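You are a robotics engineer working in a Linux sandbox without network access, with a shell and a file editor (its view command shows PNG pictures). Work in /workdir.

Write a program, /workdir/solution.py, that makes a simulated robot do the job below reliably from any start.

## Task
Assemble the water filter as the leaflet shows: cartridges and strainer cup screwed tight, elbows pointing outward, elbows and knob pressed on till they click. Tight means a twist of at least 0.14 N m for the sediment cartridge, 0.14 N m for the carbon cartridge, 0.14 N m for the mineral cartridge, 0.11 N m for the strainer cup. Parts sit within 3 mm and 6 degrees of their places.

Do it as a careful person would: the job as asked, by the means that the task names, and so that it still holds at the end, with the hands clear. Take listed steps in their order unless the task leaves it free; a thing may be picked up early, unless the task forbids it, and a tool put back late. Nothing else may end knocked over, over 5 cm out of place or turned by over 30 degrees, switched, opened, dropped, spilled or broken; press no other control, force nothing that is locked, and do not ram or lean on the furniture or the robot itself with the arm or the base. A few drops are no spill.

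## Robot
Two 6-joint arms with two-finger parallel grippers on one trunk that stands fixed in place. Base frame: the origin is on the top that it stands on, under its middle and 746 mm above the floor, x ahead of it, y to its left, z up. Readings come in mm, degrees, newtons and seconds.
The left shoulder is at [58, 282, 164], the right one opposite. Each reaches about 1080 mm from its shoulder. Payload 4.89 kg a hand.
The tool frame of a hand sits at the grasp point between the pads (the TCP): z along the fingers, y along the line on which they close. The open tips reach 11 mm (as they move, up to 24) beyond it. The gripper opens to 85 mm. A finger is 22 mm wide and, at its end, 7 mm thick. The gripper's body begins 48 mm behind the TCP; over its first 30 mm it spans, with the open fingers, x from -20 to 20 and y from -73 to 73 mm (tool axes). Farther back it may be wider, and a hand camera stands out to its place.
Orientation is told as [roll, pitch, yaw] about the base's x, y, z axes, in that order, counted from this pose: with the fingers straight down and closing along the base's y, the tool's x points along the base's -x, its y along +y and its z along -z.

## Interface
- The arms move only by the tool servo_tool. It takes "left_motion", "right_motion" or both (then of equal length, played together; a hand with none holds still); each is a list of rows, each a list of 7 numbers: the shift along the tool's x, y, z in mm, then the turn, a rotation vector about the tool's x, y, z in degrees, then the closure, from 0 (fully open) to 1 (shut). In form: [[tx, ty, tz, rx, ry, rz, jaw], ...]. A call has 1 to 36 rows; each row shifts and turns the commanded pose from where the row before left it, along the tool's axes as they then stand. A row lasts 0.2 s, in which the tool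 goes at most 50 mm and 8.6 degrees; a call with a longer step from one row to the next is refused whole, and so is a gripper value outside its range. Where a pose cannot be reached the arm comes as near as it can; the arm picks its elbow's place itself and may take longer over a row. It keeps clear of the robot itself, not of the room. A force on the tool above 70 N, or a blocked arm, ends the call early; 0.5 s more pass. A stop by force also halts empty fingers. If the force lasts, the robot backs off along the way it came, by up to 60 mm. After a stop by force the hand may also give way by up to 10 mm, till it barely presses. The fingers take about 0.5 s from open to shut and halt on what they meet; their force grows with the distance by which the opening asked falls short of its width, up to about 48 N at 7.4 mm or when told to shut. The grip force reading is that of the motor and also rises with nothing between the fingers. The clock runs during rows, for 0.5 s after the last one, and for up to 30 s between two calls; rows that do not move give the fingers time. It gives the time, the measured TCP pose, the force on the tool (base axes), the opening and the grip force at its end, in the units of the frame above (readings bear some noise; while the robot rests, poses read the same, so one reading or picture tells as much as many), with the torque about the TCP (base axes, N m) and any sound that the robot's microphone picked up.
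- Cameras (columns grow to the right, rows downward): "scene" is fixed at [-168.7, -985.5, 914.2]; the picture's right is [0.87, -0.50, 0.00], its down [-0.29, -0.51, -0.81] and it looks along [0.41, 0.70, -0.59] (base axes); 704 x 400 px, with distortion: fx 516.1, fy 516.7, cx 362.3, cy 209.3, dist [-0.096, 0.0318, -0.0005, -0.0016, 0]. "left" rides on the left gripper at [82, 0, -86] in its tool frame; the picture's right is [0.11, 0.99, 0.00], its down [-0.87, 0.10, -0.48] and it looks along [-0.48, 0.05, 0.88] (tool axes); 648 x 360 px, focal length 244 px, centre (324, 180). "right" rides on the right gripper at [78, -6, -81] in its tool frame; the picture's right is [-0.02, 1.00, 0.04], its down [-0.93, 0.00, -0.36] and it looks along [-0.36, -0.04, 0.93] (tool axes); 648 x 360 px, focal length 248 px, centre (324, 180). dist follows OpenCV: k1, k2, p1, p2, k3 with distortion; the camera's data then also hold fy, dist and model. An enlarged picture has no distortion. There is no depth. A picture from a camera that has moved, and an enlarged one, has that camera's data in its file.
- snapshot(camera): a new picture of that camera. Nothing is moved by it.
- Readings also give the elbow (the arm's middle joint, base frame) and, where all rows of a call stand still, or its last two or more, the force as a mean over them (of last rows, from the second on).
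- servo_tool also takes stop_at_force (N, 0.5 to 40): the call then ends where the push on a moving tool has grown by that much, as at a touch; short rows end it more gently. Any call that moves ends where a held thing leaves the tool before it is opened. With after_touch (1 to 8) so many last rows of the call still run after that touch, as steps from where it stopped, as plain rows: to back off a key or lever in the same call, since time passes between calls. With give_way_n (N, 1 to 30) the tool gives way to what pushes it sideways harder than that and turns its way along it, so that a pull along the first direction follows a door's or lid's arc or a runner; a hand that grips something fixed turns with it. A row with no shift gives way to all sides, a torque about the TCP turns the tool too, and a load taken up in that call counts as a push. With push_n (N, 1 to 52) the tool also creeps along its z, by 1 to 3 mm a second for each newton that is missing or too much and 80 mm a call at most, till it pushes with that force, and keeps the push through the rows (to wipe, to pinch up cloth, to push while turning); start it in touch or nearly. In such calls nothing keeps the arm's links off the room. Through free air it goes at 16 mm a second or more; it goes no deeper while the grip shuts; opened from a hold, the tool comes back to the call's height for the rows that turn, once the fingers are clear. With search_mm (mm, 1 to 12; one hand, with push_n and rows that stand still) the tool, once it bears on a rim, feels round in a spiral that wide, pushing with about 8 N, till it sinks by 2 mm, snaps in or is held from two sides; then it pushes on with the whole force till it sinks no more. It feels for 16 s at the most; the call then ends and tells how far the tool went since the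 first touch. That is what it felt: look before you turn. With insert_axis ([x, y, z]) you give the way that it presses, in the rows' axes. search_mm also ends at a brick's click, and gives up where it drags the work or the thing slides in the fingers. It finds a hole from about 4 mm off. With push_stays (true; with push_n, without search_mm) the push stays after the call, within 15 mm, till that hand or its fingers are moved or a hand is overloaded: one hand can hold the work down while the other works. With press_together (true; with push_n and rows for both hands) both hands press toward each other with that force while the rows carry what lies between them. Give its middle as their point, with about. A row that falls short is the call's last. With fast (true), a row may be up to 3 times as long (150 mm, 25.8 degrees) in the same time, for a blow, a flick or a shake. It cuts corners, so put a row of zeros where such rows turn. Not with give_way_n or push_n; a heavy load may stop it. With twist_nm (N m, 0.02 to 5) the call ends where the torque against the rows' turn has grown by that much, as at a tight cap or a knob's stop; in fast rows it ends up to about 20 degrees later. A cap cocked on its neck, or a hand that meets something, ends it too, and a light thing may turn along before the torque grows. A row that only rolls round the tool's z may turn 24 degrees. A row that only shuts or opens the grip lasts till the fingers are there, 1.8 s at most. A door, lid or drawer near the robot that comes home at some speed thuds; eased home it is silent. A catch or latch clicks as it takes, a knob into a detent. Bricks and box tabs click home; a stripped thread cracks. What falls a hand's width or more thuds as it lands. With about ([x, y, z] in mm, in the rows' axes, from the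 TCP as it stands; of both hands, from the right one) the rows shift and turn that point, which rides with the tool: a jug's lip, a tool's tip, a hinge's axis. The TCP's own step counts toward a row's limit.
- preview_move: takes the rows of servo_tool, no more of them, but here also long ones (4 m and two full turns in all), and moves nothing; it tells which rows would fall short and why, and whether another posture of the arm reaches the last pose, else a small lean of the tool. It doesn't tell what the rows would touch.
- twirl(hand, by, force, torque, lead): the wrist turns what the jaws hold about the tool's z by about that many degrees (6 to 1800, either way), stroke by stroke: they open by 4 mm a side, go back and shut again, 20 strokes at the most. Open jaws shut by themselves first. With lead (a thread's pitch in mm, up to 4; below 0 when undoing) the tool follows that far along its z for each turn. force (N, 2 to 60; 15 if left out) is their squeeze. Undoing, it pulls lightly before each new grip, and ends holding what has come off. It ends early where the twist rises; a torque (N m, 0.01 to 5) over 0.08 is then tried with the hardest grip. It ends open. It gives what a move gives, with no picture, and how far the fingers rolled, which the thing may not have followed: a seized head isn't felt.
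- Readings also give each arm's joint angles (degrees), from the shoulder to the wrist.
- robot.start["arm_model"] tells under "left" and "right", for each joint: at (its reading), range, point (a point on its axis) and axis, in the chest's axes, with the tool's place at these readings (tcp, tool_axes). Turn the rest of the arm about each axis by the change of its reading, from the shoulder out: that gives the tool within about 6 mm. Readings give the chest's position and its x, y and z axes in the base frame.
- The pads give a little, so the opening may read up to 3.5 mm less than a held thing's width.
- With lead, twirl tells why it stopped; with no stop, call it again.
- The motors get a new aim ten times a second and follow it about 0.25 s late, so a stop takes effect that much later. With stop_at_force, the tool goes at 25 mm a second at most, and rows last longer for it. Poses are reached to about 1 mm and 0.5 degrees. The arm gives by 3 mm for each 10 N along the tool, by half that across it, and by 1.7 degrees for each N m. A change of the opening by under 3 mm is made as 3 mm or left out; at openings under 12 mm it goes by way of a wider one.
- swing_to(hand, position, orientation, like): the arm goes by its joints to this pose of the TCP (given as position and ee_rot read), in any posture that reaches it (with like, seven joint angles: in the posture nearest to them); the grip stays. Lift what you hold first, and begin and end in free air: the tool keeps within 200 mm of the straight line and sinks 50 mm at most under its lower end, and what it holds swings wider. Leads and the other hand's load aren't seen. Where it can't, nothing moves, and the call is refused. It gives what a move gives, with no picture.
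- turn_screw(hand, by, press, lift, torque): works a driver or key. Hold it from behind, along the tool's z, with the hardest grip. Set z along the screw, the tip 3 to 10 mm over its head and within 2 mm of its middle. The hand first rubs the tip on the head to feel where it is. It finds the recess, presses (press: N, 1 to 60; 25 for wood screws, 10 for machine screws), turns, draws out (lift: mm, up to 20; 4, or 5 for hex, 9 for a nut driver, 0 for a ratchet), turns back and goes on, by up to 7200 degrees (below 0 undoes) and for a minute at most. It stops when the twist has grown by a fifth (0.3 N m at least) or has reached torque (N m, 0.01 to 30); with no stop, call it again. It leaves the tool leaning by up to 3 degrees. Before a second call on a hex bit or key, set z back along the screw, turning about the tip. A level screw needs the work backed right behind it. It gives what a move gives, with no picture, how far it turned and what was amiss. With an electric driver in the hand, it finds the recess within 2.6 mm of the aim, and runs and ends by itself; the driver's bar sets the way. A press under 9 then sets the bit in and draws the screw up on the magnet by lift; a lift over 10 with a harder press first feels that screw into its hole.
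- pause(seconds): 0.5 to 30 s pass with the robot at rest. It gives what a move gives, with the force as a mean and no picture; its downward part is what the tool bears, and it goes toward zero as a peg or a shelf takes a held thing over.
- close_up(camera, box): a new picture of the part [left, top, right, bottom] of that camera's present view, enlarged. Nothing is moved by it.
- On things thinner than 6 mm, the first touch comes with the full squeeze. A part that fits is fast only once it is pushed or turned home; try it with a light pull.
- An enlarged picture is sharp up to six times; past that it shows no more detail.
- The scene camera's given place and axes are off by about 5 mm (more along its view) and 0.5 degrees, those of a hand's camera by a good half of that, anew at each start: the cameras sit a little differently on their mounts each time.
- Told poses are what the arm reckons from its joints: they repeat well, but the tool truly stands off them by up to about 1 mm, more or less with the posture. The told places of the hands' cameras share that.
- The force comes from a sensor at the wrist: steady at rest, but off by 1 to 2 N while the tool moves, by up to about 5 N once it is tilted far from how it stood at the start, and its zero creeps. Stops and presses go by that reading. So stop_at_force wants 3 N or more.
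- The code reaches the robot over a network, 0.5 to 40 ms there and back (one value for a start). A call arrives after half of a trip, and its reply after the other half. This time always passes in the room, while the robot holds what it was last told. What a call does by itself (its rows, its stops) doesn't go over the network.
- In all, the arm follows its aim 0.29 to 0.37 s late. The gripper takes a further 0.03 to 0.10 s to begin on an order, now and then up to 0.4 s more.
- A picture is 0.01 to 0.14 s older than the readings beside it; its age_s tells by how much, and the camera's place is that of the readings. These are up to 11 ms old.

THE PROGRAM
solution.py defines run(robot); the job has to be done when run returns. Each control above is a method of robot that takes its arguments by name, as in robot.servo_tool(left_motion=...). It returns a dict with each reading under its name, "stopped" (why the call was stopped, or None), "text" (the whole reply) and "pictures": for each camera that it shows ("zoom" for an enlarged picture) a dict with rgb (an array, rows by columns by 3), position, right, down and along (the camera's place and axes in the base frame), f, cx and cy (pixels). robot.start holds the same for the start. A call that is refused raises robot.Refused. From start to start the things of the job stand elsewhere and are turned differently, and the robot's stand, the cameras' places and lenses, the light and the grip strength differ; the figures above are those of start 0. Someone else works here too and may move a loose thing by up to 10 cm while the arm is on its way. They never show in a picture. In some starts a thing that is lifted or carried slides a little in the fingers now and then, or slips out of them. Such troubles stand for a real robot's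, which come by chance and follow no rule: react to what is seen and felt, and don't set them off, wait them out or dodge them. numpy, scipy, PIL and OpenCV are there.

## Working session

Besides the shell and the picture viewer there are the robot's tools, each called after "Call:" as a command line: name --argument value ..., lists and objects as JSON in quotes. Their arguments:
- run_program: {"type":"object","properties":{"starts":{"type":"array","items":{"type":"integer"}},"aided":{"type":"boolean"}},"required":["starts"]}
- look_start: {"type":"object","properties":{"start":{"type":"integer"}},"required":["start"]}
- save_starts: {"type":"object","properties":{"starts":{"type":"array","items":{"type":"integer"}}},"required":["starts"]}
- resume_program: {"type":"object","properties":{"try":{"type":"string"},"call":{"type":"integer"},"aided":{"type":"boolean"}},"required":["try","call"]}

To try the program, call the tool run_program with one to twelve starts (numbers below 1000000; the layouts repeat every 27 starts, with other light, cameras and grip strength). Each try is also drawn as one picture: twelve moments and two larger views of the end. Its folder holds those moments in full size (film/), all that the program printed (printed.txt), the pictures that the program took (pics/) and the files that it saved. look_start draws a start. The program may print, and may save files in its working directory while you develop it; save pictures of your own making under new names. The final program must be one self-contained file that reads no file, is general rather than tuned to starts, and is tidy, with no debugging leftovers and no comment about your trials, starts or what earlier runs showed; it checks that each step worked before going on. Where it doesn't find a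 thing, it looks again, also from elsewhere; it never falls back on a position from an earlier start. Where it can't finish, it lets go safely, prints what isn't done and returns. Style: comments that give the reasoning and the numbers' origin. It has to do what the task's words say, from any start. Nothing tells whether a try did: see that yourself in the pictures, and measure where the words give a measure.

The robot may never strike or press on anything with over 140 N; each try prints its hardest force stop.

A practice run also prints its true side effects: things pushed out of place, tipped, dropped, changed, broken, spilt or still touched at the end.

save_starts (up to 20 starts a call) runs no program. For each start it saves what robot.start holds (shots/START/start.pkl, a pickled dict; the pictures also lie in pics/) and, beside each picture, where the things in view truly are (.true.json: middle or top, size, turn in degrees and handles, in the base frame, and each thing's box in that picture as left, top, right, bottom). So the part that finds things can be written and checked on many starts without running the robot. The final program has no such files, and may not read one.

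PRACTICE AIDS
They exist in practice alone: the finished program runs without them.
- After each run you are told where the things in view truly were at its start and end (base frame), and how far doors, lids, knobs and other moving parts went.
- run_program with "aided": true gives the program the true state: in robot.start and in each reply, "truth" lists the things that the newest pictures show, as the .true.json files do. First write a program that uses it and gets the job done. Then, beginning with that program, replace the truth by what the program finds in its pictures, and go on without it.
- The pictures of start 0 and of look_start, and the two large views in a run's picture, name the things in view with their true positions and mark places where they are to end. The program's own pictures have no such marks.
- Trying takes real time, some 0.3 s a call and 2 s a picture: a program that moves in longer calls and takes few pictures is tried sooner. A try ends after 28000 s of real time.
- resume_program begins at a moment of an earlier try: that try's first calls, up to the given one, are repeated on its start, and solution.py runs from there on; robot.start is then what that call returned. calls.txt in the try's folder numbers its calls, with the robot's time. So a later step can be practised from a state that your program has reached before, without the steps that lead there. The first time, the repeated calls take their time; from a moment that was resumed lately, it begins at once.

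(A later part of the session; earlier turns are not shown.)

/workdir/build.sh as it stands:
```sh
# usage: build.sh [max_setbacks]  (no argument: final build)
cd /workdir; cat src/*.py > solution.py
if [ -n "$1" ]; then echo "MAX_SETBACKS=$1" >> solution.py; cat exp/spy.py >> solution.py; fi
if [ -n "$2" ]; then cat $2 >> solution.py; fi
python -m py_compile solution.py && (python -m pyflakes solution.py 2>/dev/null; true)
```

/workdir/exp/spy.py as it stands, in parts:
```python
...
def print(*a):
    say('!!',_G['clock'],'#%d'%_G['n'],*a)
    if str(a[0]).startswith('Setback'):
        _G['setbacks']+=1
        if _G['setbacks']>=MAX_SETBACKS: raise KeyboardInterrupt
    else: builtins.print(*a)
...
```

```bash
cd /workdir; sh build.sh; awk 'length>100' solution.py | wc -l; grep -n -i -E "truth|pickle|trial|open\(|imwrite|debug|earlier run" solution.py; cp -r src old/src_v10; cp solution.py old/solution_v10.py; sed -n 1,560p solution.py
```

```text
0
1126:        def is_open(places):
1132:        known = [thing for thing in self.on_port(part) if is_open(thing.middle())]
1133:        return self.best_among(part, part.rests(), spots[is_open(spots)], views, known)
"""Assembles the water filter in the order of its leaflet."""
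import collections
import contextlib
import functools
import itertools
import math
import re
import time

import cv2
import numpy as np
from scipy.spatial.transform import Rotation

DICE = np.random.default_rng(0)  # varies a step that has to be repeated


# ---------------------------------------------------------------------------
# Poses (4 x 4 matrices in the base frame; mm and degrees throughout)
# ---------------------------------------------------------------------------

X, Y, Z = np.eye(3)
DOWN = np.diag([-1.0, 1.0, -1.0])  # the tool's axes when its orientation reads zero


def unit(v):
    return v / np.maximum(np.linalg.norm(v, axis=-1, keepdims=True), 1e-9)


def rot_by(turn_vector):
    return cv2.Rodrigues(np.radians(turn_vector))[0]


def rot(axis, degrees):
    return rot_by(degrees * unit(np.asarray(axis, float)))


def pose(turn=np.eye(3), place=(0, 0, 0)):
    frame = np.eye(4)
    frame[:3, :3], frame[:3, 3] = turn, place
    return frame


def inverse(frame):
    return pose(frame[:3, :3].T, -frame[:3, :3].T @ frame[:3, 3])


def carry(frame, points):
    """Points given in a frame, told in the frame's parent."""
    return np.asarray(points, float) @ frame[:3, :3].T + frame[:3, 3]


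def shifted(frame, by):
    return pose(frame[:3, :3], frame[:3, 3] + by)


def turned(frame, turn, about):
    return pose(turn @ frame[:3, :3], about + turn @ (frame[:3, 3] - about))


def turn_vector(turn):
    return Rotation.from_matrix(turn).as_rotvec(degrees=True)


def angle_between(a, b):
    return math.degrees(math.acos(np.clip(unit(a) @ unit(b), -1, 1)))


def turn_onto(a, b):
    """The smallest turn that takes direction a to direction b."""
    return rot(np.cross(a, b), angle_between(a, b))


def heading(v):
    return math.degrees(math.atan2(v[1], v[0]))


def wrapped(degrees):
    return (degrees + 180) % 360 - 180


def lattice(*axes):
    return np.stack(np.meshgrid(*axes, indexing="ij"), -1).reshape(-1, len(axes)).astype(float)


def spaced(low, high, step):
    """Even steps from low to high, both included, none longer than step."""
    return np.linspace(low, high, math.ceil(np.linalg.norm(np.subtract(high, low)) / step) + 1)


def straight(start, goal, step, turn):
    """Poses from start to goal, at most `step` mm and `turn` degrees apart."""
    shift = goal[:3, 3] - start[:3, 3]
    spin = turn_vector(goal[:3, :3] @ start[:3, :3].T)
    count = max(1, math.ceil(max(np.linalg.norm(shift) / step, np.linalg.norm(spin) / turn)))
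    return [pose(rot_by(share * spin) @ start[:3, :3],
                 start[:3, 3] + share * shift) for share in np.linspace(0, 1, count + 1)]


# ---------------------------------------------------------------------------
# Solids: what is in the way of a hand or of a line of sight
# ---------------------------------------------------------------------------

FAR = 3000.0


class Solid:
    """A box whose upright edges are rounded by `radius` and that is padded all round by `skin`.
    With no length and width it is a cylinder (radius) or a capsule (skin). Lines of sight see a
    cylinder as a cone whose radius grows by `taper` for each mm of height."""

    def __init__(self, frame, half, radius=0.0, skin=0.0, taper=0.0):
        self.frame, self.half = frame, np.array(half, float)
        self.radius, self.skin, self.taper = radius, skin, taper

    def placed(self, frame, scale=1.0, padding=0.0):
        return Solid(frame @ pose(self.frame[:3, :3], scale * self.frame[:3, 3]), scale * self.half,
                     scale * self.radius, scale * self.skin + padding, self.taper)


def block(frame, low, high):
    return Solid(frame @ pose(place=np.add(low, high) / 2), np.subtract(high, low) / 2)


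def drum(frame, radius, low, high, taper=0.0):
    return Solid(frame @ pose(place=(low + high) / 2 * Z), (high - low) / 2 * Z, radius, 0, taper)


def rod(a, b, radius):
    along = unit(b - a)
    across = unit(np.cross(along, [0.3, 0.5, 0.7]))
    frame = pose(np.c_[across, np.cross(along, across), along], (a + b) / 2)
    return Solid(frame, np.linalg.norm(b - a) / 2 * Z, skin=radius)


def corner_distance(a, b):
    return np.sqrt(np.maximum(a, 0) ** 2 + np.maximum(b, 0) ** 2) + np.minimum(np.maximum(a, b), 0)


class Obstacles:
    """Many solids, packed so that one array operation deals with all of them."""

    def __init__(self, solids):
        self.axes = np.array([s.frame[:3, :3] for s in solids], np.float32)
        self.origin = np.array([s.frame[:3, 3] @ s.frame[:3, :3] for s in solids], np.float32)
        self.half = np.array([s.half for s in solids], np.float32)
        self.radius, self.skin, self.taper = np.array(
            [(s.radius, s.skin, s.taper) for s in solids], np.float32).T

    def distances(self, points, which=slice(None)):
        """Signed distance of each solid (rows) to each point (columns)."""
        local = np.asarray(points, np.float32) @ self.axes[which] - self.origin[which, None]
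        over = np.abs(local) - self.half[which, None]
        flat = corner_distance(over[..., 0], over[..., 1]) - self.radius[which, None]
        return corner_distance(flat, over[..., 2]) - self.skin[which, None]

    def gap(self, balls, enough=30.0):
        """The least room between these balls (x, y, z, radius) and the solids, up to `enough`."""
        middle = balls[:, :3].mean(axis=0)
        extent = (np.linalg.norm(balls[:, :3] - middle, axis=1) + balls[:, 3]).max()
        near = self.distances(middle[None])[:, 0] < extent + enough
        if not near.any():
            return enough
        return min(enough, float((self.distances(balls[:, :3], near) - balls[:, 3]).min()))

    def hide(self, points, eyes, shrink=0.1):
        """Which points a solid hides from their eyes. Solids shrink a little, so that points on
        their surface stay in sight."""
        start = np.asarray(points, np.float32) @ self.axes - self.origin[:, None]
        way = np.asarray(eyes - points, np.float32) @ self.axes + np.float32(1e-6)
        is_round = ~self.half[:, :2].any(axis=1)
        extent = self.half + self.skin[:, None] - shrink + np.outer(is_round, [FAR, FAR, 0])
        middle, spread = -start / way, extent[:, None].astype(np.float32) / np.abs(way)
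        enter = np.maximum.reduce([*(middle - spread).T, 0 * middle.T[0]]).T
        leave = np.minimum.reduce([*(middle + spread).T, 0 * middle.T[0] + 1]).T
        # Along the line, (distance from the axis)^2 - (the cone's radius)^2 is a t^2 + 2 b t + c.
        girth = np.where(is_round, self.radius + self.skin - shrink, 2 * FAR)[:, None]
        girth = girth + self.taper[:, None] * start[..., 2]
        growth = self.taper[:, None] * way[..., 2]
        a = way[..., 0] ** 2 + way[..., 1] ** 2 - growth ** 2
        b = start[..., 0] * way[..., 0] + start[..., 1] * way[..., 1] - girth * growth
        c = start[..., 0] ** 2 + start[..., 1] ** 2 - girth ** 2
        t = np.array([enter, leave, np.clip(-b / np.maximum(a, 1e-6), enter, leave)])
        return ((enter < leave) & ((a * t + 2 * b) * t + c < 0).any(axis=0)).any(axis=0)


# ---------------------------------------------------------------------------
# What the things look like
# ---------------------------------------------------------------------------

class Shape:
    """A thing's edges, colours and solids in its own frame, whose origin is under its foot."""

    def __init__(self, name, spacing):
        self.name, self.spacing = name, spacing  # spacing: mm between the samples of an edge
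        self.edges = np.zeros((0, 6))  # point, direction
        self.flanks = np.zeros((0, 8))  # of round faces: point on the axis, axis, radius, taper
        self.spots, self.paints = np.zeros((0, 3)), []
        self.surface, self.solids = np.zeros((1, 3)), []

    def add_slab(self, frame, half_x, half_y, thickness):
        """A slab whose top face lies round the frame's origin."""
        self.solids.append(block(frame, (-half_x, -half_y, -thickness), (half_x, half_y, 0)))
        signs = ((1, 1), (-1, 1), (-1, -1), (1, -1))
        corners = carry(frame, [(x * half_x, y * half_y, 0) for x, y in signs])
        for a, b in zip(corners, np.roll(corners, 1, axis=0)):
            edge = [[*point, *unit(b - a)] for point in between(a, b, self.spacing)]
            self.edges = np.r_[self.edges, edge]

    def add_ring(self, frame, radius, z):
        out = spokes(max(12, round(math.tau * radius / self.spacing)))
        ring = np.c_[carry(frame, radius * out + z * Z), np.cross(Z, out) @ frame[:3, :3].T]
        self.edges = np.r_[self.edges, ring]

    def add_spots(self, points, paint):
        self.spots = np.r_[self.spots, points]
        self.paints += [paint] * len(points)

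    def add_turned(self, frame, outline):
        """A body of revolution about the frame's z. The outline runs upward by its corners
        (radius, z, paint of the face that follows); every corner shows as a ring."""
        for (r0, z0, paint), (r1, z1, _) in zip(outline, outline[1:] + outline[-1:]):
            if r0:
                self.add_ring(frame, r0, z0)
            if z1 > z0:
                taper = (r1 - r0) / (z1 - z0)
                self.solids.append(drum(frame, (r0 + r1) / 2, z0, z1, taper))
                for r, z in between((r0, z0), (r1, z1), self.spacing):
                    flank = [*carry(frame, z * Z), *frame[:3, 2], r, taper]
                    self.flanks = np.r_[self.flanks, [flank]]
                for r, z in spaced((r0, z0), (r1, z1), 2.5 * self.spacing):
                    self.surface = np.r_[self.surface, carry(frame, r * spokes(24) + z * Z)]
            if paint:
                for r, z in between((r0, z0), (r1, z1), 3 * self.spacing):
                    circle = r * spokes(math.ceil(2 * r / self.spacing))
                    self.add_spots(carry(frame, circle + z * Z), paint)

    def height(self):
        return self.edges[:, 2].max()

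    def outline(self, eyes):
        """Edge points, their directions and whether they show, for each of several eyes. A round
        face adds the two lines along which the line of sight grazes it."""
        foot, axis, radius, taper = np.split(self.flanks, [3, 6, 7], axis=1)
        sight = eyes[:, None] - foot
        along = (sight * axis).sum(axis=-1, keepdims=True)
        toward = sight - along * axis
        distance = np.maximum(np.linalg.norm(toward, axis=-1, keepdims=True), 1e-6)
        cosine = (radius + taper * along) / distance
        grazed = np.abs(cosine[..., 0]) < 1
        aside = np.sqrt(np.maximum(1 - cosine ** 2, 0)) * np.cross(axis, unit(toward))
        rows = [np.broadcast_to(self.edges, (len(eyes), *self.edges.shape))]
        for out in (cosine * unit(toward) + aside, cosine * unit(toward) - aside):
            rows.append(np.concatenate([foot + radius * out, unit(axis + taper * out)], axis=-1))
        points, directions = np.split(np.concatenate(rows, axis=1), 2, axis=-1)
        shows = np.c_[np.ones((len(eyes), len(self.edges)), bool), grazed, grazed]
        return points, directions, shows & self.in_sight(points, eyes)

    def in_sight(self, points, eyes):
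        points, eyes = np.broadcast_arrays(points, eyes[:, None])
        hidden = Obstacles(self.solids).hide(points.reshape(-1, 3), eyes.reshape(-1, 3))
        return ~hidden.reshape(points.shape[:2])


def spokes(count):
    angles = np.arange(count) * math.tau / count
    return np.c_[np.cos(angles), np.sin(angles), np.zeros(count)]


def between(a, b, step):
    points = spaced(np.array(a, float), b, step)
    return (points[1:] + points[:-1]) / 2


class Thing:
    """A shape at a place. The whole kit comes larger or smaller by one common scale."""

    def __init__(self, shape, frame, scale):
        self.shape, self.frame, self.scale = shape, frame, scale

    def at(self, points):
        return carry(self.frame, self.scale * np.asarray(points, float))

    def moved_to(self, frame):
        return Thing(self.shape, frame, self.scale)

    def middle(self):
        return self.at(self.shape.height() / 2 * Z)

    def surface(self):
        return self.at(self.shape.surface)

    def resting(self, turn):
        """Its frame when it is turned so and rests on the base frame's origin."""
        tipped = self.moved_to(pose(turn))
        return pose(turn, -np.r_[tipped.middle()[:2], tipped.surface()[:, 2].min()])

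    def balls(self):
        return np.c_[self.surface(), np.full(len(self.shape.surface), 2)]

    def lean(self):
        return angle_between(self.frame[:3, 2], Z)

    def solids(self, padding=0.0):
        return [solid.placed(self.frame, self.scale, padding) for solid in self.shape.solids]


# ---------------------------------------------------------------------------
# The kit. Its sizes, at scale 1, were measured in close-ups.
# ---------------------------------------------------------------------------

DECK = 34.0  # height of the manifold's top
DISC = 2.0  # thickness of the coloured discs on it
BOARD_TOP = 10.0
# The manifold's studs: x, y, radius, height; and the radius and colour of the disc round each.
STUDS = [(-80, 28, 5.3, 15, 29, "yellow"), (0, 28, 5.3, 15, 29, "black"),
         (80, 28, 5.3, 15, 29, "green"), (-102, -42, 4.8, 14.5, 16, "red"),
         (102, -42, 4.8, 14.5, 16, "blue"), (36, -42, 3.3, 12.3, 12, "grey")]
SPOUT_END = np.array([22.1, 0, 27.5])  # on an elbow
# An elbow lies on its collar and its head, with the spout down to one side or straight up.
ELBOW_SIDES = [rot(Y, lean) @ rot(Z, roll) for lean, roll in ((94, 82), (94, -82), (92, 180))]


class Part(Shape):
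    """A loose part. Its foot goes to `seat` on the manifold, where it is "screwed", "pressed" or
    just "set". Less than `entry` above that, it has got past the rim of its port. Fingers may take
    it at the `grip_heights`; the first is best, with their tips `inset` beyond it."""

    def __init__(self, name, spacing, seat, fastening, entry, grip_heights, inset):
        super().__init__(name, spacing)
        self.seat, self.fastening, self.entry = np.array(seat), fastening, entry
        self.grip_heights, self.inset = grip_heights, inset
        self.spout = None  # if it has one, along its x: the heading wanted on the manifold

    def rests(self):
        """The ways in which it comes to rest, close enough together for a fit to take over."""
        yaws = [rot(Z, yaw) for yaw in range(0, 360, 12)]
        ends = [np.eye(3)] if self is MESH else [np.eye(3), rot(Y, 180)]
        if self.spout is None:
            return ends + [yaw @ rot(X, 90) for yaw in yaws]
        return [yaw @ rest for yaw in yaws for rest in ends + ELBOW_SIDES]


def cartridge(name, colour, x):
    part = Part(f"{name} cartridge", 4, (x, 28, DECK + DISC + 1), "screwed",
                entry=11.2, grip_heights=(96, 78, 55, 32), inset=12)
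    part.add_turned(pose(), [(7, 0, None), (19.8, 0, "grey"), (19.8, 13.2, colour),
                             (24.2, 18, colour), (24.2, 29.8, "white"), (24.2, 70.2, colour),
                             (24.5, 104, colour), (21, 110, colour), (0, 110, None)])
    return part


def mesh():
    part = Part("mesh strainer", 1.5, (-36, -42, DECK), "set",
                entry=5, grip_heights=(25, 16), inset=7)
    part.add_turned(pose(), [(0, 0, "white"), (5.7, 0, None), (7, 1.4, "white"), (7, 5, "grey"),
                             (7, 27, "white"), (7, 30.6, None), (5.7, 32, "white"), (0, 32, None)])
    return part


def cup():
    part = Part("strainer cup", 2, (-36, -42, DECK), "screwed",
                entry=8.5, grip_heights=(30, 21), inset=11)
    part.add_turned(pose(), [(12, 0, None), (16.8, 0, "grey"), (16.8, 12, None), (16, 12, None),
                             (15.9, 35, "grey"), (15.9, 40.2, None), (13.5, 42, "grey"),
                             (0, 42, None)])
    return part


def elbow(colour, x):
    part = Part(f"{colour} elbow", 2, (x, -42, DECK + DISC), "pressed",
                entry=6, grip_heights=(28, 24, 20, 6), inset=10)
    part.add_turned(pose(), [(5.3, 0, colour), (11.3, 0, colour), (11.3, 14, None),
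                             (9.7, 14, colour), (9.7, 34.6, colour), (6.4, 38, colour),
                             (0, 38, None)])
    part.add_turned(pose(rot(Y, 90), SPOUT_END * Z), [
        (7.8, 5, colour), (7.8, 19.3, None), (6.8, 19.3, None), (6.8, 22.1, None), (0, 22.1, None)])
    part.spout = 0 if x > 0 else 180
    return part


def knob():
    part = Part("flow knob", 2, (36, -42, DECK + DISC), "pressed",
                entry=6, grip_heights=(20, 16), inset=9)
    part.add_turned(pose(), [(0, 0, "teal"), (11, 0, "teal"), (11, 11.2, "teal"),
                             (14.7, 11.2, "teal"), (14.9, 23.4, None), (13.1, 26, "teal"),
                             (0, 26, None)])
    return part


def manifold():
    shape = Shape("manifold", 3)
    shape.add_slab(pose(place=31.5 * Z), 129.7, 69.7, 31.5)  # its rounded rim shows at this height
    shape.surface = shape.edges[:, :3] * [132 / 129.7, 72 / 69.7, 0]
    shape.solids += [block(pose(), (-126, -66, 0), (126, 66, DECK)),
                     block(pose(), (-132, -72, 0), (132, 72, 6))]
    shape.add_spots(lattice(np.arange(-120, 121, 20), [-13], [DECK]), "white")
    for x, y, radius, height, disc, colour in STUDS:
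        shape.add_turned(pose(place=(x, y, DECK)), [
            (disc, 0, None), (disc, DISC, colour), (radius, DISC, None), (radius, height, None),
            (0, height, None)])
    shape.add_turned(pose(place=(-36, -42, DECK)),
                     [(11.6, 0, None), (11.6, 10.4, None), (8.5, 10.4, None)])
    return shape


def board(name, half_x, half_y, pegs):
    shape = Shape(name, 4)
    shape.add_slab(pose(place=BOARD_TOP * Z), half_x, half_y, BOARD_TOP)
    shape.add_spots(lattice(spaced(8 - half_x, half_x - 8, 25), spaced(8 - half_y, half_y - 8, 25),
                            [BOARD_TOP]), "grey")
    for x, y, radius in pegs:
        shape.add_turned(pose(place=(x, y, BOARD_TOP)),
                         [(radius, 0, None), (radius, 7, None), (0, 7, None)])
    return shape


def leaflet():
    """An A3 sheet that leans back by 30 degrees, with steps for the stand behind it."""
    shape, sheet = Shape("leaflet", 6), pose(rot(X, 60), (0, 75, 135))
    shape.add_slab(sheet, 210, 150, 20)
    shape.add_spots(carry(sheet, lattice(spaced(-200, 200, 25), [-140, 0, 140], [0])), "grey")
    shape.solids += [block(pose(), (-210, front, 0), (210, 195, 1.7 * front))
                     for front in range(20, 141, 30)]
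    return shape


MANIFOLD, LEAFLET, MESH, CUP = manifold(), leaflet(), mesh(), cup()
BOARDS = (board("cartridge board", 45, 120, [(0, -80, 4.5), (0, 0, 4.5), (0, 80, 4.5)]),
          board("fittings board", 75, 105, [(30, 70, 4), (-35, -70, 4), (35, 0, 12)]))
# In the leaflet's order.
PARTS = (cartridge("sediment", "yellow", -80), cartridge("carbon", "black", 0),
         cartridge("mineral", "green", 80), MESH, CUP, elbow("red", -102), elbow("blue", 102),
         knob())


# ---------------------------------------------------------------------------
# The arms: joints, and the room that links and gripper take
# ---------------------------------------------------------------------------

HANDS = ("left", "right")
OTHER = {"left": "right", "right": "left"}
SIDE = {"left": 1, "right": -1}
MIRROR = {hand: np.diag([1.0, SIDE[hand], 1.0]) for hand in HANDS}
FULL_OPENING = 85.0

# The left arm, as robot.start["arm_model"] describes it; the right one is its mirror image.
ARM_ROOT = np.array([60.0, 420.0, 164.0])
UPPER_ARM, FOREARM, WRIST_LINK, TOOL_LENGTH = 425.0, 392.0, 100.0, 242.0
UPPER_ARM_ASIDE, FOREARM_ASIDE, WRIST_ASIDE = 138.0, 7.0, 134.0
# The model's ranges less a reserve. The fifth joint stays off 0 and 180, where the wrist locks.
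JOINT_LOW = np.array([-120.0, -70.0, 12.0, -60.0, 22.0, -172.0])
JOINT_HIGH = np.array([120.0, 105.0, 153.0, 265.0, 158.0, 172.0])


def arm_frames(joints):
    """Of the left arm: its plane's axes, the elbow and wrist in them, and the wrist's axes."""
    lean, bend = np.radians([joints[1], joints[1] + joints[2]])
    plane = rot(Z, -joints[0])
    elbow = UPPER_ARM * np.array([math.sin(lean), 0, math.cos(lean)])
    wrist = elbow + FOREARM * np.array([math.sin(bend), 0, math.cos(bend)])
    return plane, elbow, wrist, plane @ rot(Y, joints[1] + joints[2] - joints[3])


def tool_pose(hand, joints):
    plane, _, wrist, axes = arm_frames(joints)
    turn = axes @ rot(X, joints[4] - 90) @ rot(Z, joints[5]) @ DOWN
    place = (ARM_ROOT + plane @ (wrist - WRIST_ASIDE * Y) + WRIST_LINK * axes[:, 0]
             + TOOL_LENGTH * turn[:, 2])
    return pose(MIRROR[hand] @ turn @ MIRROR[hand], MIRROR[hand] @ place)


def joints_for(hand, tool):
    """The joint angles for a tool pose, elbow up and wrist unflipped; None if out of reach."""
    turn = MIRROR[hand] @ tool[:3, :3] @ MIRROR[hand]
    centre = MIRROR[hand] @ tool[:3, 3] - TOOL_LENGTH * turn[:, 2] - ARM_ROOT
    ahead_squared = centre[0] ** 2 + centre[1] ** 2 - WRIST_ASIDE ** 2
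    if ahead_squared < 100.0 ** 2:  # nearer to its own axis the first joint would whip round
        return None
    ahead = math.sqrt(ahead_squared)
    swivel = heading(centre) + heading([ahead, WRIST_ASIDE])
    rest = rot(Z, -swivel) @ turn @ DOWN
    pitch = math.atan2(rest[0, 2], rest[2, 2])
    out, up = ahead - WRIST_LINK * math.cos(pitch), centre[2] + WRIST_LINK * math.sin(pitch)
    cosine = (out ** 2 + up ** 2 - UPPER_ARM ** 2 - FOREARM ** 2) / (2 * UPPER_ARM * FOREARM)
    if abs(cosine) > 1:
        return None
    bend = math.acos(cosine)
    lean = math.atan2(out, up) - math.atan2(FOREARM * math.sin(bend), UPPER_ARM + FOREARM * cosine)
    joints = np.degrees([math.radians(wrapped(-swivel)), lean, bend, lean + bend - pitch,
                         math.acos(np.clip(rest[1, 2], -1, 1)), math.atan2(rest[1, 0], rest[1, 1])])
    return joints if np.all((joints >= JOINT_LOW) & (joints <= JOINT_HIGH)) else None


def tip_reach(opening):
    """How far the fingertips stand beyond the TCP. They swing on links of 57 mm; this gives
    the data sheet's 11 mm when open and 24 mm when shut."""
    return math.sqrt(57.15 ** 2 - (opening / 2 - 5.5) ** 2) - 32.6


def gripper_boxes(opening, lens):
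    """The gripper as boxes (low corner, high corner, safety margin) in the tool's axes, pads
    first. Sizes are the data sheet's or were read off pictures of one hand by the other."""
    tip, half = tip_reach(opening), opening / 2
    finger = [((-11, half, tip - 38), (11, half + 7, tip), 0),  # pad
              ((-11, half + 7, tip - 38), (11, half + 13, tip - 6), 0),  # its backing
              ((-16, half, tip - 55), (16, half + 31, tip - 38), 2),  # knuckle
              ((-18, 0, -66), (18, max(half + 31, half / 2 + 50), min(tip - 55, -40)), 2),  # links
              ((-20, 0, -96), (20, 63 + half / 6, -66), 2)]  # cranks
    boxes = []
    for low, high, margin in finger:
        boxes.append((np.array(low, float), np.array(high, float), margin))
        boxes.append((np.array([low[0], -high[1], low[2]], float),
                      np.array([high[0], -low[1], high[2]], float), margin))
    boxes.append((np.array([-54.0, -16, -122]), np.array([-20.0, 16, -84]), 3))  # plug housing
    boxes.append((lens + [-40, -15, -38], lens + [17, 15, 3], 6))  # camera and bracket
    return boxes


def gripper_points(opening, lens):
    """Rows of (x, y, z, radius) that cover the gripper; close-set on the fingers."""
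    rows = []
    for low, high, margin in gripper_boxes(opening, lens):
        points = lattice(*(spaced(a, b, 12 if margin else 4.5) for a, b in zip(low, high)))
        points = points[np.any((points == low) | (points == high), axis=1)]
        rows.append(np.c_[points, np.full(len(points), margin)])
    rows.append([(0, 0, z, 41) for z in range(-118, -200, -16)])  # round body, 75 mm across
    return np.vstack(rows)


def arm_links(hand, joints):
    """The links as (end, end, radius): shoulder, upper arm, elbow, forearm, three of the wrist."""
    plane, elbow, wrist, axes = arm_frames(joints)

    def at(point, aside):
        return ARM_ROOT + plane @ (point - aside * Y)

    centre = at(wrist, WRIST_ASIDE) + WRIST_LINK * axes[:, 0]
    along = -(axes @ rot(X, joints[4] - 90))[:, 2]
    links = [(ARM_ROOT, at(0 * X, 172), 66),
             (at(0 * X, UPPER_ARM_ASIDE), at(elbow, UPPER_ARM_ASIDE), 54),
             (at(elbow, 160), at(elbow, FOREARM_ASIDE), 62),
             (at(elbow, FOREARM_ASIDE), at(wrist, FOREARM_ASIDE), 42),
             (at(wrist, -15), at(wrist, WRIST_ASIDE), 44),
             (at(wrist, WRIST_ASIDE) - 20 * axes[:, 0], centre, 44),
             (centre - 32 * along, centre + 50 * along, 44)]
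    return [(MIRROR[hand] @ a, MIRROR[hand] @ b, radius) for a, b, radius in links]


def link_balls(links):
    return np.vstack([np.c_[points, np.full(len(points), radius)]
                      for points, radius in ((spaced(a, b, 30), r) for a, b, r in links)])


# ---------------------------------------------------------------------------
# Keeping clear: what one arm must not meet, and ways round it
# ---------------------------------------------------------------------------

SELF_MARGIN = 22.0  # preview_move reports a shortfall from about this near to the other links
LINK_MARGIN = 10.0  # the rims of the wrist's housings stand out of the capsules by this much
TALLEST = 135.0  # the top of a large cartridge that stands on its board
```

Call:
run_program --starts '[541,544,547,550,553,556,559,562]'

```text
start 541: the program ran to its end; ended at 1553 s after 878 calls; force stops 0; side effects: none; picture: runs/042_start541/film.png
truly, at the start (base frame, mm): filter manifold middle [212.0, -68.0, 25.0], turned 178.0 degrees; mesh strainer middle [291.0, -269.0, 25.0], turned -180.0 degrees; sediment cartridge middle [228.0, 225.0, 67.0], turned 131.0 degrees; carbon cartridge middle [330.0, 246.0, 34.0], turned -116.0 degrees; mineral cartridge middle [151.0, 177.0, 33.0], turned 153.0 degrees; strainer cup middle [259.0, -218.0, 26.0], turned -165.0 degrees; red elbow middle [163.0, -205.0, 19.0], turned -153.0 degrees; blue elbow middle [363.0, -279.0, 10.0], turned 148.0 degrees; flow knob middle [160.0, -327.0, 22.0], turned 80.0 degrees; water filter leaflet middle [524.0, 0.0, 131.0], turned -96.0 degrees
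truly, at the end (base frame, mm): filter manifold middle [226.0, -91.0, 25.0], turned -171.0 degrees; mesh strainer middle [258.0, -42.0, 52.0], turned -157.0 degrees; sediment cartridge middle [315.0, -108.0, 97.0], turned 28.0 degrees; carbon cartridge middle [231.0, -121.0, 97.0], turned 8.0 degrees; mineral cartridge middle [146.0, -133.0, 97.0], turned -63.0 degrees; strainer cup middle [258.0, -41.0, 58.0], turned -18.0 degrees; red elbow middle [333.0, -30.0, 59.0], turned -172.0 degrees; blue elbow middle [106.0, -64.0, 59.0], turned -171.0 degrees; flow knob middle [182.0, -52.0, 52.0], turned 64.0 degrees
The filter is assembled.

start 544: the program ran to its end; ended at 1630 s after 989 calls; force stops 0; side effects: none; picture: runs/042_start544/film.png
truly, at the start (base frame, mm): filter manifold middle [279.0, 88.0, 24.0], turned 85.0 degrees; mesh strainer middle [404.0, -92.0, 15.0], turned 4.0 degrees; sediment cartridge middle [347.0, 333.0, 31.0], turned -10.0 degrees; carbon cartridge middle [426.0, 301.0, 62.0], turned 83.0 degrees; mineral cartridge middle [268.0, 283.0, 31.0], turned -180.0 degrees; strainer cup middle [302.0, -60.0, 15.0], turned 81.0 degrees; red elbow middle [333.0, -189.0, 18.0], turned -172.0 degrees; blue elbow middle [440.0, -144.0, 9.0], turned 8.0 degrees; flow knob middle [233.0, -236.0, 21.0], turned -127.0 degrees; water filter leaflet middle [606.0, 127.0, 131.0], turned -93.0 degrees; fittings board middle [295.0, -168.0, 7.0], turned -94.0 degrees; cartridge board middle [345.0, 304.0, 7.0], turned -92.0 degrees
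truly, at the end (base frame, mm): filter manifold middle [278.0, 87.0, 24.0], turned 85.0 degrees; mesh strainer middle [316.0, 48.0, 48.0], turned 29.0 degrees; sediment cartridge middle [243.0, 11.0, 90.0], turned 7.0 degrees; carbon cartridge middle [250.0, 89.0, 90.0], turned 56.0 degrees; mineral cartridge middle [258.0, 168.0, 90.0], turned -157.0 degrees; strainer cup middle [316.0, 48.0, 53.0], turned -145.0 degrees; red elbow middle [310.0, -22.0, 54.0], turned 85.0 degrees; blue elbow middle [329.0, 189.0, 54.0], turned 85.0 degrees; flow knob middle [322.0, 118.0, 48.0], turned -91.0 degrees
Setback: the mineral cartridge is not where it was thought to be.
The filter is assembled.

start 547: the program ran to its end; ended at 1681 s after 1083 calls; force stops 0; side effects: none; picture: runs/042_start547/film.png
truly, at the start (base frame, mm): filter manifold middle [288.0, 72.0, 18.0], turned 75.0 degrees; mesh strainer middle [383.0, -122.0, 18.0], turned 168.0 degrees; sediment cartridge middle [395.0, 320.0, 59.0], turned 76.0 degrees; carbon cartridge middle [309.0, 317.0, 59.0], turned -7.0 degrees; mineral cartridge middle [262.0, 275.0, 27.0], turned 79.0 degrees; strainer cup middle [322.0, -172.0, 19.0], turned 72.0 degrees; red elbow middle [368.0, -229.0, 12.0], turned 78.0 degrees; blue elbow middle [395.0, -181.0, 12.0], turned 173.0 degrees; flow knob middle [263.0, -234.0, 15.0], turned 57.0 degrees; water filter leaflet middle [590.0, 53.0, 125.0], turned -95.0 degrees; fittings board middle [329.0, -177.0, 1.0], turned -93.0 degrees; cartridge board middle [309.0, 317.0, 1.0], turned -88.0 degrees
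truly, at the end (base frame, mm): filter manifold middle [287.0, 72.0, 18.0], turned 75.0 degrees; mesh strainer middle [319.0, 24.0, 45.0], turned -179.0 degrees; sediment cartridge middle [236.0, -1.0, 89.0], turned -36.0 degrees; carbon cartridge middle [259.0, 79.0, 89.0], turned -110.0 degrees; mineral cartridge middle [281.0, 160.0, 89.0], turned 38.0 degrees; strainer cup middle [319.0, 23.0, 50.0], turned -94.0 degrees; red elbow middle [300.0, -49.0, 51.0], turned 75.0 degrees; blue elbow middle [359.0, 168.0, 51.0], turned 75.0 degrees; flow knob middle [340.0, 96.0, 45.0], turned 91.0 degrees
Setback: stopped in row 1 (right hand): the held thing left the tool; the commanded pose is now the measured one.
Setback: stopped in row 13 (right hand): the held thing left the tool; the commanded pose is now the measured one.
Setback: stopped in row 7 (right hand): the held thing left the tool; the commanded pose is now the measured one.
Setback: the blue elbow is not where it was thought to be.
The filter is assembled.

start 550: the program ran to its end; ended at 1837 s after 1022 calls; force stops 0; side effects: none; picture: runs/042_start550/film.png
truly, at the start (base frame, mm): filter manifold middle [282.0, 137.0, 20.0], turned 177.0 degrees; mesh strainer middle [339.0, -82.0, 20.0], turned -44.0 degrees; sediment cartridge middle [252.0, 353.0, 57.0], turned 61.0 degrees; carbon cartridge middle [368.0, 272.0, 20.0], turned -58.0 degrees; mineral cartridge middle [171.0, 312.0, 28.0], turned 41.0 degrees; strainer cup middle [431.0, -83.0, 17.0], turned 51.0 degrees; red elbow middle [265.0, -76.0, 15.0], turned 77.0 degrees; blue elbow middle [426.0, -149.0, 12.0], turned 2.0 degrees; flow knob middle [300.0, -143.0, 18.0], turned -126.0 degrees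; cartridge board middle [252.0, 353.0, 5.0], turned -75.0 degrees; water filter leaflet middle [555.0, 154.0, 130.0], turned -86.0 degrees
truly, at the end (base frame, mm): filter manifold middle [281.0, 138.0, 20.0], turned 178.0 degrees; mesh strainer middle [316.0, 175.0, 44.0], turned -27.0 degrees; sediment cartridge middle [354.0, 109.0, 83.0], turned -57.0 degrees; carbon cartridge middle [280.0, 112.0, 83.0], turned 48.0 degrees; mineral cartridge middle [206.0, 115.0, 83.0], turned -37.0 degrees; strainer cup middle [316.0, 176.0, 48.0], turned -51.0 degrees; red elbow middle [382.0, 173.0, 49.0], turned 179.0 degrees; blue elbow middle [183.0, 181.0, 49.0], turned 178.0 degrees; flow knob middle [249.0, 178.0, 44.0], turned -98.0 degrees
Setback: stopped in row 10 (left hand): the held thing left the tool; the commanded pose is now the measured one.
Setback: stopped in row 7 (right hand): the held thing left the tool; the commanded pose is now the measured one.
Setback: stopped in row 17 (right hand): the held thing left the tool; the commanded pose is now the measured one.
The filter is assembled.

start 553: the program ran to its end; ended at 1484 s after 873 calls; force stops 0; side effects: none; picture: runs/042_start553/film.png
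truly, at the start (base frame, mm): filter manifold middle [289.0, -14.0, 15.0], turned -101.0 degrees; mesh strainer middle [354.0, -266.0, 15.0], turned -139.0 degrees; sediment cartridge middle [457.0, 246.0, 14.0], turned 4.0 degrees; carbon cartridge middle [361.0, 163.0, 23.0], turned 59.0 degrees; mineral cartridge middle [135.0, 164.0, 14.0], turned -60.0 degrees; strainer cup middle [279.0, -210.0, 15.0], turned 9.0 degrees; red elbow middle [204.0, -156.0, 1.0], turned -110.0 degrees; blue elbow middle [379.0, -293.0, 9.0], turned -162.0 degrees; flow knob middle [239.0, -283.0, 12.0], turned -159.0 degrees; water filter leaflet middle [583.0, 52.0, 123.0], turned -90.0 degrees; fittings board middle [287.0, -277.0, -1.0], turned -90.0 degrees; cartridge board middle [281.0, 196.0, -1.0], turned -96.0 degrees
truly, at the end (base frame, mm): filter manifold middle [289.0, -14.0, 15.0], turned -100.0 degrees; mesh strainer middle [255.0, 27.0, 39.0], turned -87.0 degrees; sediment cartridge middle [329.0, 58.0, 80.0], turned 160.0 degrees; carbon cartridge middle [315.0, -19.0, 80.0], turned -45.0 degrees; mineral cartridge middle [302.0, -95.0, 80.0], turned 108.0 degrees; strainer cup middle [255.0, 28.0, 44.0], turned -15.0 degrees; red elbow middle [267.0, 96.0, 45.0], turned -100.0 degrees; blue elbow middle [230.0, -109.0, 45.0], turned -100.0 degrees; flow knob middle [242.0, -41.0, 39.0], turned -119.0 degrees
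Setback: the fingers missed the red elbow.
The filter is assembled.

start 556: the program ran to its end; ended at 1780 s after 1037 calls; force stops 0; side effects: none; picture: runs/042_start556/film.png
truly, at the start (base frame, mm): filter manifold middle [221.0, -27.0, 16.0], turned -29.0 degrees; mesh strainer middle [267.0, -271.0, 16.0], turned -131.0 degrees; sediment cartridge middle [284.0, 148.0, 14.0], turned -125.0 degrees; carbon cartridge middle [458.0, 326.0, 15.0], turned -147.0 degrees; mineral cartridge middle [181.0, 186.0, 23.0], turned -154.0 degrees; strainer cup middle [328.0, -192.0, 12.0], turned 150.0 degrees; red elbow middle [376.0, -284.0, 2.0], turned -85.0 degrees; blue elbow middle [325.0, -303.0, 5.0], turned 163.0 degrees; flow knob middle [174.0, -315.0, 13.0], turned 0.0 degrees; water filter leaflet middle [514.0, -38.0, 125.0], turned -95.0 degrees; fittings board middle [219.0, -286.0, 0.0], turned -98.0 degrees
truly, at the end (base frame, mm): filter manifold middle [252.0, -25.0, 16.0], turned -32.0 degrees; mesh strainer middle [202.0, -40.0, 39.0], turned -135.0 degrees; sediment cartridge middle [202.0, 37.0, 79.0], turned -110.0 degrees; carbon cartridge middle [266.0, -3.0, 79.0], turned 171.0 degrees; mineral cartridge middle [330.0, -43.0, 79.0], turned -140.0 degrees; strainer cup middle [202.0, -41.0, 44.0], turned 87.0 degrees; red elbow middle [145.0, -5.0, 45.0], turned -32.0 degrees; blue elbow middle [316.0, -113.0, 45.0], turned -32.0 degrees; flow knob middle [259.0, -77.0, 40.0], turned 58.0 degrees
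Setback: the fingers missed the red elbow.
Setback: stopped in row 11 (right hand): the held thing left the tool; the commanded pose is now the measured one.
The filter is assembled.

start 559: the program ran to its end; ended at 2029 s after 1249 calls; force stops 0; side effects: none; picture: runs/042_start559/film.png
truly, at the start (base frame, mm): filter manifold middle [319.0, 153.0, 18.0], turned -88.0 degrees; mesh strainer middle [371.0, -53.0, 18.0], turned 10.0 degrees; sediment cartridge middle [231.0, 351.0, 25.0], turned 55.0 degrees; carbon cartridge middle [402.0, 312.0, 16.0], turned -86.0 degrees; mineral cartridge middle [395.0, 413.0, 24.0], turned -65.0 degrees; strainer cup middle [422.0, -125.0, 18.0], turned 1.0 degrees; red elbow middle [280.0, -30.0, 12.0], turned 92.0 degrees; blue elbow middle [418.0, -11.0, 6.0], turned 148.0 degrees; flow knob middle [264.0, -99.0, 15.0], turned -45.0 degrees; water filter leaflet middle [594.0, 204.0, 125.0], turned -88.0 degrees; fittings board middle [321.0, -95.0, 1.0], turned -94.0 degrees; cartridge board middle [267.0, 389.0, 1.0], turned -95.0 degrees
truly, at the end (base frame, mm): filter manifold middle [319.0, 153.0, 18.0], turned -88.0 degrees; mesh strainer middle [276.0, 187.0, 43.0], turned 38.0 degrees; sediment cartridge middle [344.0, 234.0, 85.0], turned -161.0 degrees; carbon cartridge middle [347.0, 155.0, 85.0], turned -158.0 degrees; mineral cartridge middle [350.0, 75.0, 85.0], turned 66.0 degrees; strainer cup middle [276.0, 187.0, 48.0], turned -83.0 degrees; red elbow middle [273.0, 259.0, 49.0], turned -87.0 degrees; blue elbow middle [282.0, 45.0, 49.0], turned -87.0 degrees; flow knob middle [279.0, 116.0, 43.0], turned -24.0 degrees
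Setback: stopped in row 9 (left hand): the held thing left the tool; the commanded pose is now the measured one.
Setback: stopped in row 4 (right hand): the held thing left the tool; the commanded pose is now the measured one.
Setback: the blue elbow is not where it was thought to be.
Setback: stopped in row 13 (right hand): the held thing left the tool; the commanded pose is now the measured one.
Setback: stopped in row 6 (right hand): the held thing left the tool; the commanded pose is now the measured one.
The filter is assembled.

start 562: the program ran to its end; ended at 1373 s after 804 calls; force stops 0; side effects: none; picture: runs/042_start562/film.png
truly, at the start (base frame, mm): filter manifold middle [302.0, 6.0, 19.0], turned 7.0 degrees; mesh strainer middle [457.0, -243.0, 10.0], turned 112.0 degrees; sediment cartridge middle [293.0, 202.0, 28.0], turned 159.0 degrees; carbon cartridge middle [358.0, 284.0, 28.0], turned -137.0 degrees; strainer cup middle [334.0, -124.0, 15.0], turned 112.0 degrees; red elbow middle [271.0, -135.0, 4.0], turned -1.0 degrees; blue elbow middle [430.0, -113.0, 4.0], turned -80.0 degrees; flow knob middle [212.0, -306.0, 16.0], turned -171.0 degrees; water filter leaflet middle [559.0, 12.0, 126.0], turned -83.0 degrees; cartridge board middle [266.0, 247.0, 2.0], turned -92.0 degrees; fittings board middle [315.0, -233.0, 2.0], turned -88.0 degrees
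truly, at the end (base frame, mm): filter manifold middle [302.0, 8.0, 19.0], turned 7.0 degrees; mesh strainer middle [271.0, -39.0, 45.0], turned 149.0 degrees; sediment cartridge middle [218.0, 27.0, 88.0], turned -136.0 degrees; carbon cartridge middle [299.0, 37.0, 88.0], turned -141.0 degrees; mineral cartridge middle [380.0, 46.0, 88.0], turned 67.0 degrees; strainer cup middle [271.0, -39.0, 50.0], turned -164.0 degrees; red elbow middle [198.0, -47.0, 51.0], turned 6.0 degrees; blue elbow middle [417.0, -22.0, 51.0], turned 7.0 degrees; flow knob middle [344.0, -30.0, 45.0], turned 76.0 degrees
Setback: the mineral cartridge is not where it was thought to be.
The filter is assembled.
```

```bash
cd /workdir; ls runs/042_start541; cat > chk.py <<'EOF'
import sys,re,numpy as np
def parse(line):
    return {m[0].strip():(np.array(eval(m[1])),float(m[2])) for m in re.findall(r'([a-z ]+) middle (\[[^\]]*\]), turned (-?[\d.]+)',line.split('):',1)[-1])}
want={'sediment cartridge':(-80,28,67),'carbon cartridge':(0,28,67),'mineral cartridge':(80,28,67),'mesh strainer':(-36,-42,25),'strainer cup':(-36,-42,30),'red elbow':(-107.3,-42,31),'blue elbow':(107.3,-42,31),'flow knob':(36,-42,25)}
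for line in sys.stdin:
    if not line.strip(): continue
    tag,line=line.split('|',1)
    t=parse(line); m,a=t['filter manifold']; c,s=np.cos(np.radians(a)),np.sin(np.radians(a)); R=np.array([[c,-s,0],[s,c,0],[0,0,1]])
    names=[n for n in want if n in t]
    loc=np.array([(t[n][0]-m)@R for n in names]); w=np.array([want[n] for n in names])
    k=(loc*w).sum()/(w*w).sum(); e=loc-k*w
    print(tag,'scale %.3f'%k,'max xy %.1f'%np.linalg.norm(e[:,:2],axis=1).max(),'max z %.1f'%np.abs(e[:,2]).max(),'elbows',[round((t[n][1]-a+180)%360-180) for n in names if 'elbow' in n],'missing',[n for n in want if n not in t])
EOF
python chk.py <<'EOF'
541|filter manifold middle [226.0, -91.0, 25.0], turned -171.0 degrees; mesh strainer middle [258.0, -42.0, 52.0], turned -157.0 degrees; sediment cartridge middle [315.0, -108.0, 97.0], turned 28.0 degrees; carbon cartridge middle [231.0, -121.0, 97.0], turned 8.0 degrees; mineral cartridge middle [146.0, -133.0, 97.0], turned -63.0 degrees; strainer cup middle [258.0, -41.0, 58.0], turned -18.0 degrees; red elbow middle [333.0, -30.0, 59.0], turned -172.0 degrees; blue elbow middle [106.0, -64.0, 59.0], turned -171.0 degrees; flow knob middle [182.0, -52.0, 52.0], turned 64.0 degrees
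544|filter manifold middle [278.0, 87.0, 24.0], turned 85.0 degrees; mesh strainer middle [316.0, 48.0, 48.0], turned 29.0 degrees; sediment cartridge middle [243.0, 11.0, 90.0], turned 7.0 degrees; carbon cartridge middle [250.0, 89.0, 90.0], turned 56.0 degrees; mineral cartridge middle [258.0, 168.0, 90.0], turned -157.0 degrees; strainer cup middle [316.0, 48.0, 53.0], turned -145.0 degrees; red elbow middle [310.0, -22.0, 54.0], turned 85.0 degrees; blue elbow middle [329.0, 189.0, 54.0], turned 85.0 degrees; flow knob middle [322.0, 118.0, 48.0], turned -91.0 degrees
547|filter manifold middle [287.0, 72.0, 18.0], turned 75.0 degrees; mesh strainer middle [319.0, 24.0, 45.0], turned -179.0 degrees; sediment cartridge middle [236.0, -1.0, 89.0], turned -36.0 degrees; carbon cartridge middle [259.0, 79.0, 89.0], turned -110.0 degrees; mineral cartridge middle [281.0, 160.0, 89.0], turned 38.0 degrees; strainer cup middle [319.0, 23.0, 50.0], turned -94.0 degrees; red elbow middle [300.0, -49.0, 51.0], turned 75.0 degrees; blue elbow middle [359.0, 168.0, 51.0], turned 75.0 degrees; flow knob middle [340.0, 96.0, 45.0], turned 91.0 degrees
550|filter manifold middle [281.0, 138.0, 20.0], turned 178.0 degrees; mesh strainer middle [316.0, 175.0, 44.0], turned -27.0 degrees; sediment cartridge middle [354.0, 109.0, 83.0], turned -57.0 degrees; carbon cartridge middle [280.0, 112.0, 83.0], turned 48.0 degrees; mineral cartridge middle [206.0, 115.0, 83.0], turned -37.0 degrees; strainer cup middle [316.0, 176.0, 48.0], turned -51.0 degrees; red elbow middle [382.0, 173.0, 49.0], turned 179.0 degrees; blue elbow middle [183.0, 181.0, 49.0], turned 178.0 degrees; flow knob middle [249.0, 178.0, 44.0], turned -98.0 degrees
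553|filter manifold middle [289.0, -14.0, 15.0], turned -100.0 degrees; mesh strainer middle [255.0, 27.0, 39.0], turned -87.0 degrees; sediment cartridge middle [329.0, 58.0, 80.0], turned 160.0 degrees; carbon cartridge middle [315.0, -19.0, 80.0], turned -45.0 degrees; mineral cartridge middle [302.0, -95.0, 80.0], turned 108.0 degrees; strainer cup middle [255.0, 28.0, 44.0], turned -15.0 degrees; red elbow middle [267.0, 96.0, 45.0], turned -100.0 degrees; blue elbow middle [230.0, -109.0, 45.0], turned -100.0 degrees; flow knob middle [242.0, -41.0, 39.0], turned -119.0 degrees
556|filter manifold middle [252.0, -25.0, 16.0], turned -32.0 degrees; mesh strainer middle [202.0, -40.0, 39.0], turned -135.0 degrees; sediment cartridge middle [202.0, 37.0, 79.0], turned -110.0 degrees; carbon cartridge middle [266.0, -3.0, 79.0], turned 171.0 degrees; mineral cartridge middle [330.0, -43.0, 79.0], turned -140.0 degrees; strainer cup middle [202.0, -41.0, 44.0], turned 87.0 degrees; red elbow middle [145.0, -5.0, 45.0], turned -32.0 degrees; blue elbow middle [316.0, -113.0, 45.0], turned -32.0 degrees; flow knob middle [259.0, -77.0, 40.0], turned 58.0 degrees
559|filter manifold middle [319.0, 153.0, 18.0], turned -88.0 degrees; mesh strainer middle [276.0, 187.0, 43.0], turned 38.0 degrees; sediment cartridge middle [344.0, 234.0, 85.0], turned -161.0 degrees; carbon cartridge middle [347.0, 155.0, 85.0], turned -158.0 degrees; mineral cartridge middle [350.0, 75.0, 85.0], turned 66.0 degrees; strainer cup middle [276.0, 187.0, 48.0], turned -83.0 degrees; red elbow middle [273.0, 259.0, 49.0], turned -87.0 degrees; blue elbow middle [282.0, 45.0, 49.0], turned -87.0 degrees; flow knob middle [279.0, 116.0, 43.0], turned -24.0 degrees
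562|filter manifold middle [302.0, 8.0, 19.0], turned 7.0 degrees; mesh strainer middle [271.0, -39.0, 45.0], turned 149.0 degrees; sediment cartridge middle [218.0, 27.0, 88.0], turned -136.0 degrees; carbon cartridge middle [299.0, 37.0, 88.0], turned -141.0 degrees; mineral cartridge middle [380.0, 46.0, 88.0], turned 67.0 degrees; strainer cup middle [271.0, -39.0, 50.0], turned -164.0 degrees; red elbow middle [198.0, -47.0, 51.0], turned 6.0 degrees; blue elbow middle [417.0, -22.0, 51.0], turned 7.0 degrees; flow knob middle [344.0, -30.0, 45.0], turned 76.0 degrees
EOF
```

```text
calls.txt
film
film.png
pics
printed.txt
solution.py
541 scale 1.070 max xy 1.7 max z 0.9 elbows [-1, 0] missing []
544 scale 0.985 max xy 0.8 max z 0.6 elbows [0, 0] missing []
547 scale 1.052 max xy 1.6 max z 0.7 elbows [0, 0] missing []
550 scale 0.931 max xy 0.9 max z 0.7 elbows [1, 0] missing []
553 scale 0.971 max xy 0.9 max z 0.3 elbows [0, 0] missing []
556 scale 0.943 max xy 1.1 max z 0.6 elbows [0, 0] missing []
559 scale 0.996 max xy 1.1 max z 0.2 elbows [1, 1] missing []
562 scale 1.025 max xy 1.2 max z 0.4 elbows [-1, 0] missing []
```

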